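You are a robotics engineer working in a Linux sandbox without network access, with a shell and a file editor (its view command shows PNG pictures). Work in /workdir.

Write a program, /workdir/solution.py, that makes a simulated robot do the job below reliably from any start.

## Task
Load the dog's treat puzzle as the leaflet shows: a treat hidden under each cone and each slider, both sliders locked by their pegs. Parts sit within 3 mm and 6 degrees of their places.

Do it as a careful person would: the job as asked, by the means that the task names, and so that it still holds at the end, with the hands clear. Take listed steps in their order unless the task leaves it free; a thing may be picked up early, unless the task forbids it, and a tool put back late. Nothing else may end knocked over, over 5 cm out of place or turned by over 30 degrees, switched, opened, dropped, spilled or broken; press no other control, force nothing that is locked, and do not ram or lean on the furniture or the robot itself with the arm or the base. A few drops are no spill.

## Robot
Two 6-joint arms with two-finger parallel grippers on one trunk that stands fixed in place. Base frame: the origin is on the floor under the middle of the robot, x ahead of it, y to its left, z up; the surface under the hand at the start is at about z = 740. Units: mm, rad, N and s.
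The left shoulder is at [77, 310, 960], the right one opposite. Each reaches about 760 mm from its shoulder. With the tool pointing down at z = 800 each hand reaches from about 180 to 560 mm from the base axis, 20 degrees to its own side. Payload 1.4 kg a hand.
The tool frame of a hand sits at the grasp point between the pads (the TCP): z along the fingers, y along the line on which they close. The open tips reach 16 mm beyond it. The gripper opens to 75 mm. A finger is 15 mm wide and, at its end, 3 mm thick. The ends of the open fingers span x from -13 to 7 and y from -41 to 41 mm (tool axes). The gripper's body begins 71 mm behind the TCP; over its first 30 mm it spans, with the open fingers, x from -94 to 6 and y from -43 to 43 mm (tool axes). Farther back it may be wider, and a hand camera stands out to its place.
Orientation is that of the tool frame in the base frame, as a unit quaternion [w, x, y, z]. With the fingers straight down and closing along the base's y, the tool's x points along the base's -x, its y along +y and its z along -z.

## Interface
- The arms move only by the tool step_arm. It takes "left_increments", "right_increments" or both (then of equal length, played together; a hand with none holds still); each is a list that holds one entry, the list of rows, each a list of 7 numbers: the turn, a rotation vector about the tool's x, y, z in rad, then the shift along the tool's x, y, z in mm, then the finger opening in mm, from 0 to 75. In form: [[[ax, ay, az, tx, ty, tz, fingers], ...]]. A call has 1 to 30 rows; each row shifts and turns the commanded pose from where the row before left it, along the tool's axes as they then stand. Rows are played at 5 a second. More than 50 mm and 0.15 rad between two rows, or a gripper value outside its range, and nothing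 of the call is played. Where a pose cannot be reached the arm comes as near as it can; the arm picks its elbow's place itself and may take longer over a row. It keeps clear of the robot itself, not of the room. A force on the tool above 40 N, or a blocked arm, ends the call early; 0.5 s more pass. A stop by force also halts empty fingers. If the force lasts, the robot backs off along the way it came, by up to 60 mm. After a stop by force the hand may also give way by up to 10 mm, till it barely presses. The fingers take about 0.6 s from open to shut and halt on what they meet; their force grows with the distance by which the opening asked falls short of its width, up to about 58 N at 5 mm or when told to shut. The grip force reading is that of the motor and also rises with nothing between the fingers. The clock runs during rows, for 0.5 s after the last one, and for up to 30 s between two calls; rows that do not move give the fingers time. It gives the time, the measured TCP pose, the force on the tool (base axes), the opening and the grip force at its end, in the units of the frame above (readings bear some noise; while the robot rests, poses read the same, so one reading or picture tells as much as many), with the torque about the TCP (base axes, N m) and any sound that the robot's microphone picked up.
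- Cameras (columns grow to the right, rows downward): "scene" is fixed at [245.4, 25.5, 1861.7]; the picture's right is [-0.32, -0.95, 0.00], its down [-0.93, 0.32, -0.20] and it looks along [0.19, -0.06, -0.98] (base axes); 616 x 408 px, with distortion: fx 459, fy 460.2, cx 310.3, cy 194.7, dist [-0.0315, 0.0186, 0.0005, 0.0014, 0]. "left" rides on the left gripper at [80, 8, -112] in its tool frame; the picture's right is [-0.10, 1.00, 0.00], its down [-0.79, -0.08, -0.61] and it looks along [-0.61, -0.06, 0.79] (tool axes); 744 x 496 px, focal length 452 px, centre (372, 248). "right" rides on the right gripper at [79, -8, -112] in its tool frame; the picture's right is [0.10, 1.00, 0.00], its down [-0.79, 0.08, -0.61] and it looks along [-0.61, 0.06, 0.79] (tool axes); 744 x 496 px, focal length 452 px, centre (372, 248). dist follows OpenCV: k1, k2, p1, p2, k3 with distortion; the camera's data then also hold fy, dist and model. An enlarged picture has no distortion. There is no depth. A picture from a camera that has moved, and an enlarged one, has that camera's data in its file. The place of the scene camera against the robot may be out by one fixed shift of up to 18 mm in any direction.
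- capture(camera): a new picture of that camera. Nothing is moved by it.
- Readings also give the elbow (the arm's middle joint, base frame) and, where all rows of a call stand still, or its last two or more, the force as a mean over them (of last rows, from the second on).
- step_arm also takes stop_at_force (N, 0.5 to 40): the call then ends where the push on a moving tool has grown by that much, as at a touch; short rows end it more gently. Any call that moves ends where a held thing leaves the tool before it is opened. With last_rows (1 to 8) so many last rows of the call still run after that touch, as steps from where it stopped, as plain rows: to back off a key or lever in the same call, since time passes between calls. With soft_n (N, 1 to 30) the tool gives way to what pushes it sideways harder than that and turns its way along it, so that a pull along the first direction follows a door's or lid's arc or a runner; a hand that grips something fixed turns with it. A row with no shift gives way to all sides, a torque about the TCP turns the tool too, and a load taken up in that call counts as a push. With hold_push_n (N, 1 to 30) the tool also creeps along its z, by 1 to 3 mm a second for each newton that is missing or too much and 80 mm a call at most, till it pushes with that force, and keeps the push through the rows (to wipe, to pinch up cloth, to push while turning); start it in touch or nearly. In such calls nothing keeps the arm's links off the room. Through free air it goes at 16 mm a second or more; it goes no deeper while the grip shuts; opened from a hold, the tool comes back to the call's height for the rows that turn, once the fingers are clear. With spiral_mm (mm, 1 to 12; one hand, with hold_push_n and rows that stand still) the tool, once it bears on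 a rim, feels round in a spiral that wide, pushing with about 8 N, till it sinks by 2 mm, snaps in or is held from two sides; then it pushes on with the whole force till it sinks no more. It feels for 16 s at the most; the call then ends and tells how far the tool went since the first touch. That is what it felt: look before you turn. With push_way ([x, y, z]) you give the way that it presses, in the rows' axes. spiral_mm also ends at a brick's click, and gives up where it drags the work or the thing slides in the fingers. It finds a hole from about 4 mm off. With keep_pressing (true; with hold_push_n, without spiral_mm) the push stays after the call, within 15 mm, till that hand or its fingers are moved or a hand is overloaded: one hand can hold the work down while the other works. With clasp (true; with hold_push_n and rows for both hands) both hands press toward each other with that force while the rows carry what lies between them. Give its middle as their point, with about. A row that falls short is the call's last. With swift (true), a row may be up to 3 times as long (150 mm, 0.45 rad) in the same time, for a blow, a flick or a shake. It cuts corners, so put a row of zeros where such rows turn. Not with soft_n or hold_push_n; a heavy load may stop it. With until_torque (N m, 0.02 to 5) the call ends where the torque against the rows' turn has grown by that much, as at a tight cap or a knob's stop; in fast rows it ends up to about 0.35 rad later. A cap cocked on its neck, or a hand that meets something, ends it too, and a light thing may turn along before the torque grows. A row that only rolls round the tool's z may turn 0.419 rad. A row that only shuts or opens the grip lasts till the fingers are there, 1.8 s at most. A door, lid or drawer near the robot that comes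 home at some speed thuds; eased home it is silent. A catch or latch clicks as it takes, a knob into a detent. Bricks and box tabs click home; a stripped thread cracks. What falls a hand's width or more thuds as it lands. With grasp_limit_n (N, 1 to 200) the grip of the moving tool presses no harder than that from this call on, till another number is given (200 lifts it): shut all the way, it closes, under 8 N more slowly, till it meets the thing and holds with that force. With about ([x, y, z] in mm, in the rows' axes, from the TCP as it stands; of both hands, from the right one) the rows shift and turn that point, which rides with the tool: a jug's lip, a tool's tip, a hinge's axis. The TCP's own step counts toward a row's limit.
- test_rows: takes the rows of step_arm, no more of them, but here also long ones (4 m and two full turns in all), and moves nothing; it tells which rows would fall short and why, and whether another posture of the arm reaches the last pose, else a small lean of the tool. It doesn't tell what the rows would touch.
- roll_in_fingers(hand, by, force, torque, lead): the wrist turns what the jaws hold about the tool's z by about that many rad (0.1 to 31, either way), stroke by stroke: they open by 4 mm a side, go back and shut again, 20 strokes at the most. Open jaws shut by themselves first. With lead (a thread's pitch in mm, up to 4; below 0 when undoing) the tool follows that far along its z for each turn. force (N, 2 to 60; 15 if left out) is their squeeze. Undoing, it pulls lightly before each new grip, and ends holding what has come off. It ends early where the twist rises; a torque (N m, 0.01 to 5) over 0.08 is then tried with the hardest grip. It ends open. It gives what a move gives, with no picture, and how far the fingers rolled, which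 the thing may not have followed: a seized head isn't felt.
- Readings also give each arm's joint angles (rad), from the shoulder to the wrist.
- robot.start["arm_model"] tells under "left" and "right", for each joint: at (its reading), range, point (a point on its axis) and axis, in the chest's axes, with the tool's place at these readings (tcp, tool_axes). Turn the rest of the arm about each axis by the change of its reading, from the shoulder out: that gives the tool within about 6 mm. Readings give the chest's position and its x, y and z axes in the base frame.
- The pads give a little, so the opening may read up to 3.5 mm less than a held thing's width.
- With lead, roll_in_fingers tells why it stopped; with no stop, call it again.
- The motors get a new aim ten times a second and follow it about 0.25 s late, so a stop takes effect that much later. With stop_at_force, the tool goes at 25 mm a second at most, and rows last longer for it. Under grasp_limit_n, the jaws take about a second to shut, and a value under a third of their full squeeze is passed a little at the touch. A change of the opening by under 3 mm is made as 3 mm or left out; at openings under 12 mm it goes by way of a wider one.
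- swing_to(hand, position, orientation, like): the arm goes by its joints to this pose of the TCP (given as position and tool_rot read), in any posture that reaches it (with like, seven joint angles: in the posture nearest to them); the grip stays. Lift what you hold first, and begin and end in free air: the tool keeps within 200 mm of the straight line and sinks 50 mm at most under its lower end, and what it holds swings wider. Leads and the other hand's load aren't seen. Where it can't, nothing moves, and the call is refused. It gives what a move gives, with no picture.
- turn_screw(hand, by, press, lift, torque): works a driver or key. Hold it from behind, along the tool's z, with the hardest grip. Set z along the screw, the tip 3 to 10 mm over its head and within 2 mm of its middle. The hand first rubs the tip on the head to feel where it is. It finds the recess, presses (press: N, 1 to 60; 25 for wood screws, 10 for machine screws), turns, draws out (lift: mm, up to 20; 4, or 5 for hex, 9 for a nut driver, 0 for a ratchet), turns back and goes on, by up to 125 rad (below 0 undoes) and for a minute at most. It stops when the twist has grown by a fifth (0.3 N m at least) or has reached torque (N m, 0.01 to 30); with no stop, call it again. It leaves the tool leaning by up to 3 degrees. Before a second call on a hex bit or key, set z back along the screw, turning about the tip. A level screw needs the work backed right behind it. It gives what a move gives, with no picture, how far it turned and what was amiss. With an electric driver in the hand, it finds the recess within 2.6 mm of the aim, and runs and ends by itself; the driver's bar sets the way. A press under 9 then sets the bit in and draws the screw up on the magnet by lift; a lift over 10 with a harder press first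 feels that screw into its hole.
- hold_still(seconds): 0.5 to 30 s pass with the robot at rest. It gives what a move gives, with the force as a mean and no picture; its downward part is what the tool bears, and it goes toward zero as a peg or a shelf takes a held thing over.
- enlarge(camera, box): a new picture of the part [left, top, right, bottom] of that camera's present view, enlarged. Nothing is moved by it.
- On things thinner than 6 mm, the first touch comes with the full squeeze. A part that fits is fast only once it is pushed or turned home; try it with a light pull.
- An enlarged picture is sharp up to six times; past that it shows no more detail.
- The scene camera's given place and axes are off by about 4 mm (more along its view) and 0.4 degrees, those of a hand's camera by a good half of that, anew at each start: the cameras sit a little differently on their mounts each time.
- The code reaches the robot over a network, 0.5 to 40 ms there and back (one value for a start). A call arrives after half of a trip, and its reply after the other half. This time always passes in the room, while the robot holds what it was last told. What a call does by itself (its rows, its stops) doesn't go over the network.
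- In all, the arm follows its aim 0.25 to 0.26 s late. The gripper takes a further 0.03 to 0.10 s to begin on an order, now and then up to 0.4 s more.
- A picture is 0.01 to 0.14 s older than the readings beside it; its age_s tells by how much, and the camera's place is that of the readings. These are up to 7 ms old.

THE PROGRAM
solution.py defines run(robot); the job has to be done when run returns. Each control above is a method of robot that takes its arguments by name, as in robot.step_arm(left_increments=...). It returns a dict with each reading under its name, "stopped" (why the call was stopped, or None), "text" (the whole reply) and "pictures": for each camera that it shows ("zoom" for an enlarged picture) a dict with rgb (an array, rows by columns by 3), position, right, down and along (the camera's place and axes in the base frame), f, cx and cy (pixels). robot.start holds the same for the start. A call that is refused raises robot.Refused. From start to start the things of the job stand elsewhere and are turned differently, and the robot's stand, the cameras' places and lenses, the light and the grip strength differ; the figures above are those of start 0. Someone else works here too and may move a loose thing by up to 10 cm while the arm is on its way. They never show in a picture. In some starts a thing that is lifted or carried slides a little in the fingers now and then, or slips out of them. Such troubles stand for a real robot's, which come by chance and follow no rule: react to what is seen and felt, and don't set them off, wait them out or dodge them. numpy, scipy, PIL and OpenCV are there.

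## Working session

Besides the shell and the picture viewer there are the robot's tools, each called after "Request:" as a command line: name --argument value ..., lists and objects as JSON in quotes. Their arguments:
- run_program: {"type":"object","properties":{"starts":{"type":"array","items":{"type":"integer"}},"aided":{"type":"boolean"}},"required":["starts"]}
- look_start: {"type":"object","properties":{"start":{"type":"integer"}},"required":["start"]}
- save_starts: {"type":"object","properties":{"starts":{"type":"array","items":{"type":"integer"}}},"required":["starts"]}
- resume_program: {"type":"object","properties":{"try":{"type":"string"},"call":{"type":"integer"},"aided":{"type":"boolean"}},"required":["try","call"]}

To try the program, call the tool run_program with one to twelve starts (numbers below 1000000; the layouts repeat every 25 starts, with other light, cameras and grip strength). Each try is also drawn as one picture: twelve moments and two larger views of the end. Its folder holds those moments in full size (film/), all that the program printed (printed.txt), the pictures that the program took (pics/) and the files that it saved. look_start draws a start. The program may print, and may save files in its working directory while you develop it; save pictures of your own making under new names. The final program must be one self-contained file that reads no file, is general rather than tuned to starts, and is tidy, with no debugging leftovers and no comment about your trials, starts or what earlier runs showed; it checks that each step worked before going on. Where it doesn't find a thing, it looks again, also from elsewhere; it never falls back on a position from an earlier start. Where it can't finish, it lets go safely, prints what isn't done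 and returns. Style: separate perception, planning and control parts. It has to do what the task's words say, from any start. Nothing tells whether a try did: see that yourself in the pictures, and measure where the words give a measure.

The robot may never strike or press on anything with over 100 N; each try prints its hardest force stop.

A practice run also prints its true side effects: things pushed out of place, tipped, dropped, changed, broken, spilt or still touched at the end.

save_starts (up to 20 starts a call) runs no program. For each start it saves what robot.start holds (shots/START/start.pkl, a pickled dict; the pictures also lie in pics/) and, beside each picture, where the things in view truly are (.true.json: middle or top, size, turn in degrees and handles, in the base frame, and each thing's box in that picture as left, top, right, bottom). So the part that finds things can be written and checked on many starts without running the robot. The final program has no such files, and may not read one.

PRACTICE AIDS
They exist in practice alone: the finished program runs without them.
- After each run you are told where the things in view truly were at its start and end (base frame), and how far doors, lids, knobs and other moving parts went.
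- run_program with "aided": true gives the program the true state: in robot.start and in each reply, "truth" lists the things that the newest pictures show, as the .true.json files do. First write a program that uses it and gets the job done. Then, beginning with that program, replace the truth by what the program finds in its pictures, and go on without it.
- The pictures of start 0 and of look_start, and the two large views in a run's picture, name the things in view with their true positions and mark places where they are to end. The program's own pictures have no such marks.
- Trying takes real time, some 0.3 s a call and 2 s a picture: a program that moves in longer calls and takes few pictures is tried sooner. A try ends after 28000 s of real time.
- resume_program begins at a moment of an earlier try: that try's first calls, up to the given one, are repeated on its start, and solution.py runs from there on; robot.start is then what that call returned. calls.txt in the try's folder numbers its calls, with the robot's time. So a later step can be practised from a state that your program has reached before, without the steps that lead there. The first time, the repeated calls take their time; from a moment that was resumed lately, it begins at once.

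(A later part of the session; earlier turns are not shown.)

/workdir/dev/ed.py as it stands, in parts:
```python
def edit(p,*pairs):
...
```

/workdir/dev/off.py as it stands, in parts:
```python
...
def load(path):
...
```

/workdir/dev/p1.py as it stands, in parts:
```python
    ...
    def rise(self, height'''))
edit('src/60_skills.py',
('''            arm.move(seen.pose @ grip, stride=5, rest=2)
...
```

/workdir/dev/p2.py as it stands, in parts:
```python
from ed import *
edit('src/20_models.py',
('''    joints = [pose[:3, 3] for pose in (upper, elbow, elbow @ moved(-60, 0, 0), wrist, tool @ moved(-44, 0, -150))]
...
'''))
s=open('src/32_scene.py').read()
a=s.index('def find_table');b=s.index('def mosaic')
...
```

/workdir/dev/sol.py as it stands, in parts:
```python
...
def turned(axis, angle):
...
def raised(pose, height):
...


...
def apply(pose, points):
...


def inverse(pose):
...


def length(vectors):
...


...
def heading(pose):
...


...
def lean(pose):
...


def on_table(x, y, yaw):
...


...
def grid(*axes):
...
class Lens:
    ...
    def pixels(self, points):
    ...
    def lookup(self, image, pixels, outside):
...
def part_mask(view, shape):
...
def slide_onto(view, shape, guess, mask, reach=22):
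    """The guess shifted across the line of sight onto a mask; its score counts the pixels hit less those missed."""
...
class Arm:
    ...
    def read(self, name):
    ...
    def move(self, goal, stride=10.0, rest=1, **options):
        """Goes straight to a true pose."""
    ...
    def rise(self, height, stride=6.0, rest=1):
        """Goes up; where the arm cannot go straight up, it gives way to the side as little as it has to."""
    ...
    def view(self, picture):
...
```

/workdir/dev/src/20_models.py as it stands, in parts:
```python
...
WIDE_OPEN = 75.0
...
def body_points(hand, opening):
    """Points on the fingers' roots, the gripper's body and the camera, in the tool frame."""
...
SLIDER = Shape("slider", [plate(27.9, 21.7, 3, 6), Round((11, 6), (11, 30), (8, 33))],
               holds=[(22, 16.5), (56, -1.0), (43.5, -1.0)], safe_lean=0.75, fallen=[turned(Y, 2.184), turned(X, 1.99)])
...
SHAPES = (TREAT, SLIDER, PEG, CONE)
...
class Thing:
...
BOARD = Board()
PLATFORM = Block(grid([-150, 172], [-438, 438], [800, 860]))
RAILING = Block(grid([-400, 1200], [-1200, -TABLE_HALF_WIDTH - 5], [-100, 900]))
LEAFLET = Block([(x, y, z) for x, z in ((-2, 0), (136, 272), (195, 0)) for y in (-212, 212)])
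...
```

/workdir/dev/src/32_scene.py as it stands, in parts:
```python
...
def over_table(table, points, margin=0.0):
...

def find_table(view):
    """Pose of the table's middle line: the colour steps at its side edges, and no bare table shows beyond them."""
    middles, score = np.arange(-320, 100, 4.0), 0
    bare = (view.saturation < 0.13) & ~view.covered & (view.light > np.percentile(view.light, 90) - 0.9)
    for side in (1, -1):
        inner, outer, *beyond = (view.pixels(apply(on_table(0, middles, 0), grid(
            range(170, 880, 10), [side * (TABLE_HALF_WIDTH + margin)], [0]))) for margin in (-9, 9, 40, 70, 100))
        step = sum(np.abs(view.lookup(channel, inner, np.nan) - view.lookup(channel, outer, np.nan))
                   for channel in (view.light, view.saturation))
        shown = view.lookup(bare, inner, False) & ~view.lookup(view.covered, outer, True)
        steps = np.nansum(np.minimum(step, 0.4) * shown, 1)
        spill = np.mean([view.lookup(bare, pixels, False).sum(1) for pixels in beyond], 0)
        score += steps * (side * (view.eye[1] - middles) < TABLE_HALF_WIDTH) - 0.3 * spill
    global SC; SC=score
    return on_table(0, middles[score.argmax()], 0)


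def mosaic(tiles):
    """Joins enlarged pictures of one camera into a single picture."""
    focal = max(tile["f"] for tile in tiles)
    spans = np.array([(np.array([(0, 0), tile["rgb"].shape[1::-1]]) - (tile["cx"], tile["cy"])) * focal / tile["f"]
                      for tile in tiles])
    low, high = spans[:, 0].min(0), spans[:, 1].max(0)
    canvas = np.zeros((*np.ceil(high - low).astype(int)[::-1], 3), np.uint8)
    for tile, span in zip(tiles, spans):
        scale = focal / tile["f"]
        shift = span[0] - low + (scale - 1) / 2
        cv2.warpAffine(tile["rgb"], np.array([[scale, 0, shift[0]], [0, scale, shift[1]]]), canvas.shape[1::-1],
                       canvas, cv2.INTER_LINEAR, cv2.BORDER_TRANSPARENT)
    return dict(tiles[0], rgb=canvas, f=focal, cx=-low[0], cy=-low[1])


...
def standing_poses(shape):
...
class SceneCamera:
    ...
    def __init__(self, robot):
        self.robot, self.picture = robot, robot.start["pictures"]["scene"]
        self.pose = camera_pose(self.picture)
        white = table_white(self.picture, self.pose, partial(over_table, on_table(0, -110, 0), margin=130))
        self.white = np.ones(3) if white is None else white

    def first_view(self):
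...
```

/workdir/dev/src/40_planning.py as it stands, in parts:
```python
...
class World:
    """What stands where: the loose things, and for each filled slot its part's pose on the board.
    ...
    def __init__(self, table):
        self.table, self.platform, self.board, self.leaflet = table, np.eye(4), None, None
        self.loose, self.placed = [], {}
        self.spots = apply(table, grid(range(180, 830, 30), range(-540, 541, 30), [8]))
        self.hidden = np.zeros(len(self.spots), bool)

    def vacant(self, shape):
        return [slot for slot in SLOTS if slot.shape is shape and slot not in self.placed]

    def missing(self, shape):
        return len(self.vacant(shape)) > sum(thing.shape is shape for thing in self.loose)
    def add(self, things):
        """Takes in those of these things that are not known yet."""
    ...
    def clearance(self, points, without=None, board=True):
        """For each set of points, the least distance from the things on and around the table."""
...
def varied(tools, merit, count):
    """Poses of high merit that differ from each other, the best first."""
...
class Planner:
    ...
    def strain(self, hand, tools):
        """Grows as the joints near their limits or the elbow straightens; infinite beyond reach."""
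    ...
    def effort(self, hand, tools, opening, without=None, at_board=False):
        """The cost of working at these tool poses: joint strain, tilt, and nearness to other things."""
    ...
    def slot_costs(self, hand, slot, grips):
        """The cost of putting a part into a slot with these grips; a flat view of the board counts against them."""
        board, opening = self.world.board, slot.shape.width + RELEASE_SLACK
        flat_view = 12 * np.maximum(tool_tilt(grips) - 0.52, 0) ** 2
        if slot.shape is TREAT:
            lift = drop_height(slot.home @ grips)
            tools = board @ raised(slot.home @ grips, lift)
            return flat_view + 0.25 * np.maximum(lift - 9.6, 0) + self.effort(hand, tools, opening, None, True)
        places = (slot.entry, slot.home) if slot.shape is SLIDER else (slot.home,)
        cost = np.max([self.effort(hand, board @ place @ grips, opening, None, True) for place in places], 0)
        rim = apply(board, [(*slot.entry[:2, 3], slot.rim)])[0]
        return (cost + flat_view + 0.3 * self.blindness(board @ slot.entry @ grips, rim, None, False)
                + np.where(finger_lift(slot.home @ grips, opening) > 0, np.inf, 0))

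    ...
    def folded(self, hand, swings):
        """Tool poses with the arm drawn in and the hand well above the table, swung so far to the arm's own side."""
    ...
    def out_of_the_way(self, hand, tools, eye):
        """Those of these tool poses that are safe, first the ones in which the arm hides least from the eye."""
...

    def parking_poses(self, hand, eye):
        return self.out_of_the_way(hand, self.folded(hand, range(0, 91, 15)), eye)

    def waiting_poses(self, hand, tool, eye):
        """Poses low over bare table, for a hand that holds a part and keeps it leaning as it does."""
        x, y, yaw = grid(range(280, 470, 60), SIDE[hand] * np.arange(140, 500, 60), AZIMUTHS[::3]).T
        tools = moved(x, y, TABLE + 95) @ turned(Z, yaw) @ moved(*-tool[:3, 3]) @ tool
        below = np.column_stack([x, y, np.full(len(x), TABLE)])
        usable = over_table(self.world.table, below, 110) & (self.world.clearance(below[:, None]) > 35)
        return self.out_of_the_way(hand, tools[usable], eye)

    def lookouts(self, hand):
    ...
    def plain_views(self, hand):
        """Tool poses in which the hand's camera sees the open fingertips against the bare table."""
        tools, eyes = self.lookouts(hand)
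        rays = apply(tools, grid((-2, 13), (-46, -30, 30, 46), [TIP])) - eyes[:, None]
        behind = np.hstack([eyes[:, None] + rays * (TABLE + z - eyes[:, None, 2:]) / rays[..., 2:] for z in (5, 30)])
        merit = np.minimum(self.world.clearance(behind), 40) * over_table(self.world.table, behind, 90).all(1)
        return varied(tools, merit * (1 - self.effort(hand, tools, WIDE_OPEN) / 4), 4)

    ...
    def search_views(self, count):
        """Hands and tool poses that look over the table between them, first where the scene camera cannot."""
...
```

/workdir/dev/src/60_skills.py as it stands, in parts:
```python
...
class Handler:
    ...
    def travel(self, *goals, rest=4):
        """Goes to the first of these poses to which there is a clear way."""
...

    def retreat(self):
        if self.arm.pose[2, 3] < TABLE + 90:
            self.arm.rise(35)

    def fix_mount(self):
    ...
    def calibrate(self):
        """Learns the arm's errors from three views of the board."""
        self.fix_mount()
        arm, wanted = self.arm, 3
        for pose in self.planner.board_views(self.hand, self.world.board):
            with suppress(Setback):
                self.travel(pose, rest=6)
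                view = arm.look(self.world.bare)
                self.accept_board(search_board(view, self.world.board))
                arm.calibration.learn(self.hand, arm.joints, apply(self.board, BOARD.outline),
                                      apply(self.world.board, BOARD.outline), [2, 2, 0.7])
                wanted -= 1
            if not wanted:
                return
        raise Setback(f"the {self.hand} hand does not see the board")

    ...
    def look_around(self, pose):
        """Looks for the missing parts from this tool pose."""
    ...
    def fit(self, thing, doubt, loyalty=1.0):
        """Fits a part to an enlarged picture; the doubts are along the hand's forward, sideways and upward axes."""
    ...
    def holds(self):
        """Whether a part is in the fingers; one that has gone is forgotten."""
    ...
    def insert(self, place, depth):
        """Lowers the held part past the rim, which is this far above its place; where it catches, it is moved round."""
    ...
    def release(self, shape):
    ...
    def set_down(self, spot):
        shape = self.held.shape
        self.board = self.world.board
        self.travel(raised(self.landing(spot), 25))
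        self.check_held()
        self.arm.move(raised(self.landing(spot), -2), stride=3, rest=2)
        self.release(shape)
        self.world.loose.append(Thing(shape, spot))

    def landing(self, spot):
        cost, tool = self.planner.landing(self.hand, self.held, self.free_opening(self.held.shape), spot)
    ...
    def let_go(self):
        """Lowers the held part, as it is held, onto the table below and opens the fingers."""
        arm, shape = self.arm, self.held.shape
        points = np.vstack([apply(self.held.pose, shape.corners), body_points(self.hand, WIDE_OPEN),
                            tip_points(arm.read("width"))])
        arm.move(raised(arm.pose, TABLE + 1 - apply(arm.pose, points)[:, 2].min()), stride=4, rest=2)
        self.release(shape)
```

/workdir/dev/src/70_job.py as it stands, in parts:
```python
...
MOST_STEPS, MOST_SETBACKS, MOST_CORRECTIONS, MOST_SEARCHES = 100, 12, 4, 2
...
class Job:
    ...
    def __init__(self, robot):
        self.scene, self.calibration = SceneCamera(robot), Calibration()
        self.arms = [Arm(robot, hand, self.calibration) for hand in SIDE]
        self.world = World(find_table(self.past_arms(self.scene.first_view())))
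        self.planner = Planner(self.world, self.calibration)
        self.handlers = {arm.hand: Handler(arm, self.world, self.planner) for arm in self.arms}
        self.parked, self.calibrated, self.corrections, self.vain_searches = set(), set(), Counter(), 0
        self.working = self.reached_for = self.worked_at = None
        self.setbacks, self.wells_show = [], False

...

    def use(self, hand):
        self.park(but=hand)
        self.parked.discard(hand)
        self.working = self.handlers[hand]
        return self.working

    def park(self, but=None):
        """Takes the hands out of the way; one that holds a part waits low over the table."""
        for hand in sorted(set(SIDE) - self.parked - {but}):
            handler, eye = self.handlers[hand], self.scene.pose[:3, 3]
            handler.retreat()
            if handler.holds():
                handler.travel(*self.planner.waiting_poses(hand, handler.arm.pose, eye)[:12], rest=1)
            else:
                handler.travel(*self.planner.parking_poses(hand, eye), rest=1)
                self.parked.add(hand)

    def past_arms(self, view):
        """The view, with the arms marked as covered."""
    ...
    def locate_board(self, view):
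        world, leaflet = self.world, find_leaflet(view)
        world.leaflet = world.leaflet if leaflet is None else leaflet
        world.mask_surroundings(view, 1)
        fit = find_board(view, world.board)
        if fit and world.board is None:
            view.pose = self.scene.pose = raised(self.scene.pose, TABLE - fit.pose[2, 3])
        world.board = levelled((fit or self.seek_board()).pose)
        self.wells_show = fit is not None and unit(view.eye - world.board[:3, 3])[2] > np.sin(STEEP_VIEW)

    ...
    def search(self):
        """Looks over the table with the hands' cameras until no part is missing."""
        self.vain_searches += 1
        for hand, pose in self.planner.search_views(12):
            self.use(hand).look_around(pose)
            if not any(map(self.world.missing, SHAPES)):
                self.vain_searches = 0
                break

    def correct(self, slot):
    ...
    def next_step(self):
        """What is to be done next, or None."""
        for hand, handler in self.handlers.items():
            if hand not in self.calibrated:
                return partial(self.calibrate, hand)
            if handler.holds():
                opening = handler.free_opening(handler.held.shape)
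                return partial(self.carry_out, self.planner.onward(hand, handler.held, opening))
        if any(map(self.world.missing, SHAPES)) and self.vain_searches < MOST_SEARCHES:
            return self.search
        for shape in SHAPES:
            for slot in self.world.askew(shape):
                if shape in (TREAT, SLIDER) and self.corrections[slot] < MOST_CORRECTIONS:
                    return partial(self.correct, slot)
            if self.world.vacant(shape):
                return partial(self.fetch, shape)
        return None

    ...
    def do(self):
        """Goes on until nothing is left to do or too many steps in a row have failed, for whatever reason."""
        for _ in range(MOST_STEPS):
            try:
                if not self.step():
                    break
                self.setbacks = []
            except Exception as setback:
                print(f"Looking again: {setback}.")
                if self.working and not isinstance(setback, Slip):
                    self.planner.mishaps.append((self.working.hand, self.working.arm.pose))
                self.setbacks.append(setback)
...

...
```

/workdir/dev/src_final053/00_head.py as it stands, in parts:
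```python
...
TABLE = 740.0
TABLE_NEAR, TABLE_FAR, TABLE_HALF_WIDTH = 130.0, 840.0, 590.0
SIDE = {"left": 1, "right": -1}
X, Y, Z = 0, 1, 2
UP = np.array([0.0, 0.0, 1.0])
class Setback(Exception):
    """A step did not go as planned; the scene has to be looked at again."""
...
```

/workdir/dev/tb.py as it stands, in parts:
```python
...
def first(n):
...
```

View /tmp/m.png

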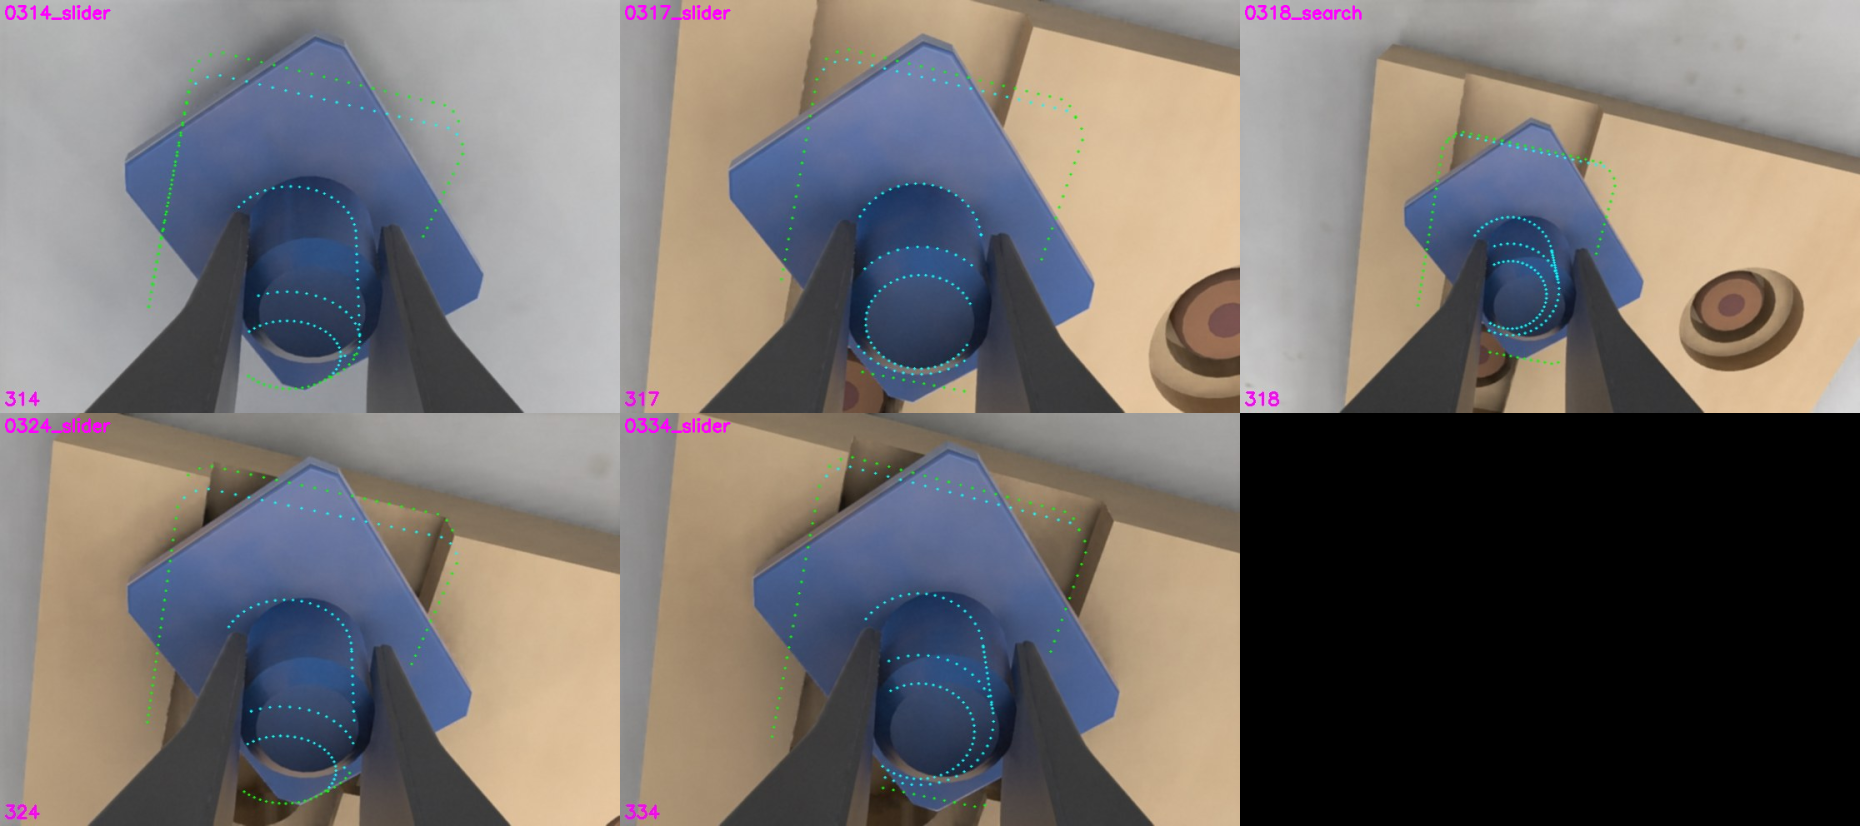

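```bash
cd /workdir/dev; cp -r src src_pre060; cat > p3.py <<'E'
from ed import *
s=open('src/32_scene.py').read()
a=s.index('def find_table');b=s.index('def mosaic')
s=s[:a]+'''def find_table(view, near, doubt):
    """Pose of the table's middle line, from the steps in colour at its side edges; a railing may hide the near one.

    Bare table on or beyond a supposed edge counts against it.
    """
    middles, score, bare = near + np.arange(-doubt, doubt, 4.0), 0, (view.saturation < 0.13) & ~view.covered
    for side in (1, -1):
        inner, outer, *beyond = (view.pixels(apply(on_table(0, middles, 0), grid(
            range(170, 880, 10), [side * (TABLE_HALF_WIDTH + margin)], [0]))) for margin in (-9, 9, 40, 70, 100))
        step = sum(np.abs(view.lookup(channel, inner, np.nan) - view.lookup(channel, outer, np.nan))
                   for channel in (view.light, view.saturation))
        shown = view.lookup(bare, inner, False) & ~view.lookup(view.covered, outer, True)
        edge = np.nansum((np.minimum(step, 0.4) - 0.1) * shown, 1)
        score += np.where(side * (view.eye[1] - middles) < TABLE_HALF_WIDTH, edge, np.minimum(edge, 0))
        score -= 0.1 * np.mean([view.lookup(bare, pixels, False).sum(1) for pixels in beyond], 0)
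    return on_table(0, middles[score.argmax()], 0)


'''+s[b:]
open('src/32_scene.py','w').write(s)
edit('src/32_scene.py',('partial(over_table, on_table(0, -110, 0), margin=130)','partial(over_table, on_table(0, TABLE_MIDDLE, 0), margin=130)'))
edit('src/00_head.py',('TABLE_NEAR, TABLE_FAR, TABLE_HALF_WIDTH = 130.0, 840.0, 590.0\n','TABLE_NEAR, TABLE_FAR, TABLE_HALF_WIDTH = 130.0, 840.0, 590.0\nTABLE_MIDDLE, MIDDLE_DOUBT = -110.0, 210.0\n'))
edit('src/20_models.py',('[-1200, -TABLE_HALF_WIDTH - 5]','[-1200, 20 - TABLE_HALF_WIDTH]'))
edit('src/40_planning.py',
('''        self.spots = apply(table, grid(range(180, 830, 30), range(-540, 541, 30), [8]))
        self.hidden = np.zeros(len(self.spots), bool)
''','''        self.hidden = np.zeros(len(self.spots), bool)

    @property
    def spots(self):
        return apply(self.table, grid(range(180, 830, 30), range(-540, 541, 30), [8]))
'''),
('''    def parking_poses(self, hand, eye):
        return self.out_of_the_way(hand, self.folded(hand, range(0, 91, 15)), eye)
''','''    def parking_poses(self, hand, eye, aside):
        """Poses with the arm drawn in; with `aside`, those that leave room for the other arm come first."""
        groups = (range(45, 91, 15), [30], [15], [0]) if aside else (range(0, 91, 15),)
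        return np.concatenate([self.out_of_the_way(hand, self.folded(hand, swings), eye) for swings in groups])
'''),
('''        usable = over_table(self.world.table, below, 110) & (self.world.clearance(below[:, None]) > 35)
        return self.out_of_the_way(hand, tools[usable], eye)
''','''        lowered = np.hstack([apply(raised(tools, -drop), body_points(hand, WIDE_OPEN)) for drop in (40, 80)])
        usable = (over_table(self.world.table, below, 110) & (self.world.clearance(below[:, None]) > 35)
                  & (self.world.clearance(lowered) > 25) & np.isfinite(self.strain(hand, raised(tools, -80))))
        return self.out_of_the_way(hand, tools[usable], eye)
'''),
('''        return varied(tools, merit * (1 - self.effort(hand, tools, WIDE_OPEN) / 4), 4)''','''        return varied(tools, merit * (1 - self.effort(hand, tools, WIDE_OPEN) / 4), 8)'''),
('''        """The cost of putting a part into a slot with these grips; a flat view of the board counts against them."""
''','''        """The cost of putting a part into a slot with these grips.

        A flat view of the board counts against them, and so does a hold in which a slider would tip on the rim.
        """
'''),
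('''        rim = apply(board, [(*slot.entry[:2, 3], slot.rim)])[0]
''','''        cost += 0.8 * (slot.shape is SLIDER) * grips[..., 0, 1] ** 2
        rim = apply(board, [(*slot.entry[:2, 3], slot.rim)])[0]
'''))
edit('src/70_job.py',
('''        self.world = World(find_table(self.past_arms(self.scene.first_view())))
''','''        self.first_view = self.past_arms(self.scene.first_view())
        self.world = World(find_table(self.first_view, TABLE_MIDDLE, MIDDLE_DOUBT))
'''),
('''        self.parked, self.calibrated, self.corrections, self.vain_searches = set(), set(), Counter(), 0
''','''        self.calibrated, self.corrections, self.vain_searches = set(), Counter(), Counter()
'''),
('''        self.parked.discard(hand)
''',''),
('''        for hand in sorted(set(SIDE) - self.parked - {but}):
            handler, eye = self.handlers[hand], self.scene.pose[:3, 3]
            handler.retreat()
            if handler.holds():
                handler.travel(*self.planner.waiting_poses(hand, handler.arm.pose, eye)[:12], rest=1)
            else:
                handler.travel(*self.planner.parking_poses(hand, eye), rest=1)
                self.parked.add(hand)
''','''        for hand in sorted(set(SIDE) - {but}):
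            handler, eye = self.handlers[hand], self.scene.pose[:3, 3]
            if handler.holds():
                handler.withdraw(self.planner.waiting_poses(hand, handler.arm.pose, eye)[:12])
            else:
                handler.withdraw(self.planner.parking_poses(hand, eye, aside=but is not None))
'''),
('''            view.pose = self.scene.pose = raised(self.scene.pose, TABLE - fit.pose[2, 3])
''','''            view.pose = self.scene.pose = raised(self.scene.pose, TABLE - fit.pose[2, 3])
            world.table = find_table(self.first_view, fit.pose[1, 3], BOARD.HALF_LENGTH)
'''),
('''        self.vain_searches += 1
        for hand, pose in self.planner.search_views(12):
            self.use(hand).look_around(pose)
            if not any(map(self.world.missing, SHAPES)):
                self.vain_searches = 0
                break
''','''        self.vain_searches[self.missing()] += 1
        for hand, pose in self.planner.search_views(12):
            self.use(hand).look_around(pose)
            if not self.missing():
                self.vain_searches.clear()
                break
'''),
('''    def use(self, hand):
''','''    def missing(self):
        return tuple(filter(self.world.missing, SHAPES))

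    def use(self, hand):
'''),
('''        if any(map(self.world.missing, SHAPES)) and self.vain_searches < MOST_SEARCHES:''','''        if self.missing() and self.vain_searches[self.missing()] < MOST_SEARCHES:'''),
('''                if self.working and not isinstance(setback, Slip):''','''                if self.working and (self.setbacks or not isinstance(setback, Slip)):'''))
edit('src/60_skills.py',
('''    def retreat(self):
        if self.arm.pose[2, 3] < TABLE + 90:
            self.arm.rise(35)
''','''    def withdraw(self, goals):
        """Rises clear of the work and goes to one of these poses, unless the hand is at the first already."""
        if len(goals) and length((goals[0] - self.arm.pose)[:3, 3]) < 25:
            return
        if self.arm.pose[2, 3] < TABLE + 90:
            self.arm.rise(35)
        self.travel(*goals, rest=1)
'''),
('''        self.arm.move(raised(self.landing(spot), -2), stride=3, rest=2)
        self.release(shape)
        self.world.loose.append(Thing(shape, spot))
''','''        self.arm.move(raised(self.landing(spot), -2), stride=3, rest=2)
        spin = turned(Z, heading(inverse(spot) @ self.arm.pose @ self.held.pose))
        self.release(shape)
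        self.world.loose.append(Thing(shape, spot @ spin))
'''),
('''        arm.move(raised(arm.pose, TABLE + 1 - apply(arm.pose, points)[:, 2].min()), stride=4, rest=2)
        self.release(shape)
''','''        with suppress(Setback):
            arm.move(raised(arm.pose, TABLE + 1 - apply(arm.pose, points)[:, 2].min()), stride=4, rest=2)
        if apply(arm.pose, points)[:, 2].min() > TABLE + 15:
            raise Setback(f"the {shape.name} cannot be lowered to the table")
        self.release(shape)
'''))
E
python3 p3.py; python3 build.py; python3 lint.py; cat off.py | head -30; cat > /tmp/t4.py <<'E'
import sys,glob,os
sys.path.insert(0,'/workdir/dev');os.chdir('/tmp')
from off import *
for d in sorted(sum((glob.glob(f'/workdir/runs/{a}*') for a in ('043','050','052','058','059')),[])):
    o=[]
    for f in sorted(glob.glob(d+'/d/*_look.pkl')):
        r=pickle.load(open(f,'rb'))
        if r['shape']!='slider' or lean(r['guess'])>0.1: continue
        v,r=load(f);g=r['guess'];m=part_mask(v,SLIDER)
        fits=[slide_onto(v,SLIDER,g@s,m) for s in standing_poses(SLIDER)]
        k=int(np.argmax([x.score for x in fits]));n=r['n']
        p=pickle.load(open(d+f'/d/{n+1:04d}_part.pkl','rb')) if os.path.exists(d+f'/d/{n+1:04d}_part.pkl') else None
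        o.append(f"{n}: {(k*6+90)%180-90} x{fits[k].score/fits[0].score:.2f} fit {np.degrees(heading(inverse(g)@p['fit'])) if p else 99:.0f}")
    print(os.path.basename(d),' | '.join(o))
E
python3 /tmp/t4.py
```

```text
used once: ['run']
unused in edges {'_eye'}
2483 lines; over 120: 0 max 120
from dbg import *
import glob,os,time,sol
def load(path):
    r=pickle.load(open(path,'rb'));pic=dict(r['pic']);pic['rgb']=cv2.imdecode(pic['png'],1)
    v=View(pic,r['pose'],r['white']);v.covered=np.unpackbits(r['covered'])[:v.covered.size].reshape(v.covered.shape)>0;v.board=r['board'];return v,r
def recs(run,kind): return sorted(glob.glob(f'/workdir/runs/{run}*/d/*_{kind}.pkl'))
043_start100 343: 72 x0.89 fit 99 | 361: 0 x1.00 fit 3 | 425: 0 x1.00 fit 0
043_start101 240: -6 x1.00 fit -3 | 300: 0 x1.00 fit -2
043_start102 369: 0 x1.00 fit 0 | 418: -6 x1.00 fit -2 | 450: 6 x1.00 fit 5
043_start103 313: 0 x1.00 fit -2 | 367: -6 x1.00 fit -4
043_start104 282: 0 x1.00 fit -0 | 331: 6 x1.01 fit 6 | 369: -6 x1.00 fit -3
043_start105 266: 0 x1.00 fit 2 | 321: 0 x1.00 fit -1
043_start106 302: 0 x1.00 fit 1 | 385: 6 x1.03 fit 6 | 418: 0 x1.00 fit 3
043_start107 259: -72 x1.28 fit -0 | 273: 0 x1.00 fit 0 | 322: 0 x1.00 fit 0
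043_start108 254: -6 x1.00 fit -5 | 318: 0 x1.00 fit -0
043_start109 356: 0 x1.00 fit 1 | 417: -6 x1.00 fit -4
043_start110 
043_start111 267: 0 x1.00 fit -1 | 319: -6 x1.01 fit -6
050_start110 262: 6 x1.03 fit 6 | 286: -18 x1.08 fit -14 | 350: 6 x1.02 fit 7 | 379: -12 x1.00 fit -6
050_start150 388: -6 x1.01 fit -9 | 455: 0 x1.00 fit -2
050_start157 290: 0 x1.00 fit 1 | 343: -12 x1.06 fit -11
050_start202 224: 0 x1.00 fit 0 | 292: -6 x1.03 fit -8 | 316: 0 x1.00 fit 0 | 348: 6 x1.00 fit 4
050_start250 352: -12 x1.07 fit -14 | 414: -18 x1.04 fit -13
050_start259 299: 0 x1.00 fit 1 | 360: 0 x1.00 fit 2
052_start110 503: 6 x1.04 fit 6 | 527: -18 x1.07 fit -15 | 576: 6 x1.02 fit 9 | 604: -12 x1.00 fit -8
052_start126 284: -6 x1.00 fit -3 | 339: 0 x1.00 fit -1
052_start127 310: 0 x1.00 fit 0 | 365: -6 x1.01 fit -1 | 393: 6 x1.00 fit 5
052_start128 310: 6 x1.00 fit 4 | 369: -6 x1.00 fit -3
052_start129 299: 0 x1.00 fit 1 | 349: 0 x1.00 fit 1 | 376: 0 x1.00 fit -1
052_start131 379: 0 x1.00 fit 0 | 453: 0 x1.00 fit -1 | 480: 0 x1.00 fit -0
052_start132 243: -6 x1.00 fit -5 | 292: 0 x1.00 fit 0
052_start133 284: 0 x1.00 fit 2 | 350: 6 x1.01 fit 6
052_start134 250: 0 x1.00 fit 1 | 305: 0 x1.00 fit 2
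052_start135 
052_start136 329: 6 x1.03 fit 5 | 380: 0 x1.00 fit 1
052_start250 298: -12 x1.08 fit -14 | 389: -12 x1.04 fit -14
058_start12 536: 6 x1.01 fit 2 | 587: 6 x1.00 fit 7 | 610: 6 x1.00 fit -0 | 631: 6 x1.00 fit -0 | 652: 78 x1.04 fit 2 | 684: -6 x1.00 fit -3
058_start19 252: 0 x1.00 fit -2 | 323: 0 x1.00 fit 0 | 355: 0 x1.00 fit -2
058_start194 213: -6 x1.00 fit -2 | 304: 0 x1.00 fit 0 | 336: 0 x1.00 fit -1
058_start44 244: 6 x1.00 fit 3 | 327: 0 x1.00 fit 0 | 353: 0 x1.00 fit -1
059_start37 214: 6 x1.00 fit 2 | 267: 84 x1.01 fit 3 | 297: 0 x1.00 fit -1
059_start38 216: -6 x1.02 fit -8 | 275: 36 x1.12 fit 0 | 304: 48 x1.35 fit -0 | 432: -6 x1.00 fit -3
059_start39 250: -6 x1.00 fit -2 | 306: 0 x1.00 fit -1 | 334: 0 x1.00 fit 0
059_start40 330: 6 x1.00 fit 4 | 379: 0 x1.00 fit -1
059_start41 366: 0 x1.00 fit -1 | 389: 0 x1.00 fit -0 | 444: 0 x1.00 fit -1 | 473: -6 x1.01 fit -4
059_start42 238: 0 x1.00 fit -0 | 291: 0 x1.00 fit -1
059_start43 342: 0 x1.00 fit 1 | 402: 6 x1.00 fit 3
059_start45 223: 0 x1.00 fit 0 | 276: 0 x1.00 fit 1 | 303: 0 x1.00 fit -2
059_start46 221: 0 x1.00 fit -4 | 285: 0 x1.00 fit 1
059_start47 
059_start48 293: 0 x1.00 fit -3 | 353: -6 x1.04 fit -6 | 379: -6 x1.00 fit -4
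059_start69 294: 0 x1.00 fit -3 | 363: 0 x1.00 fit 0 | 393: 6 x1.02 fit 4
```

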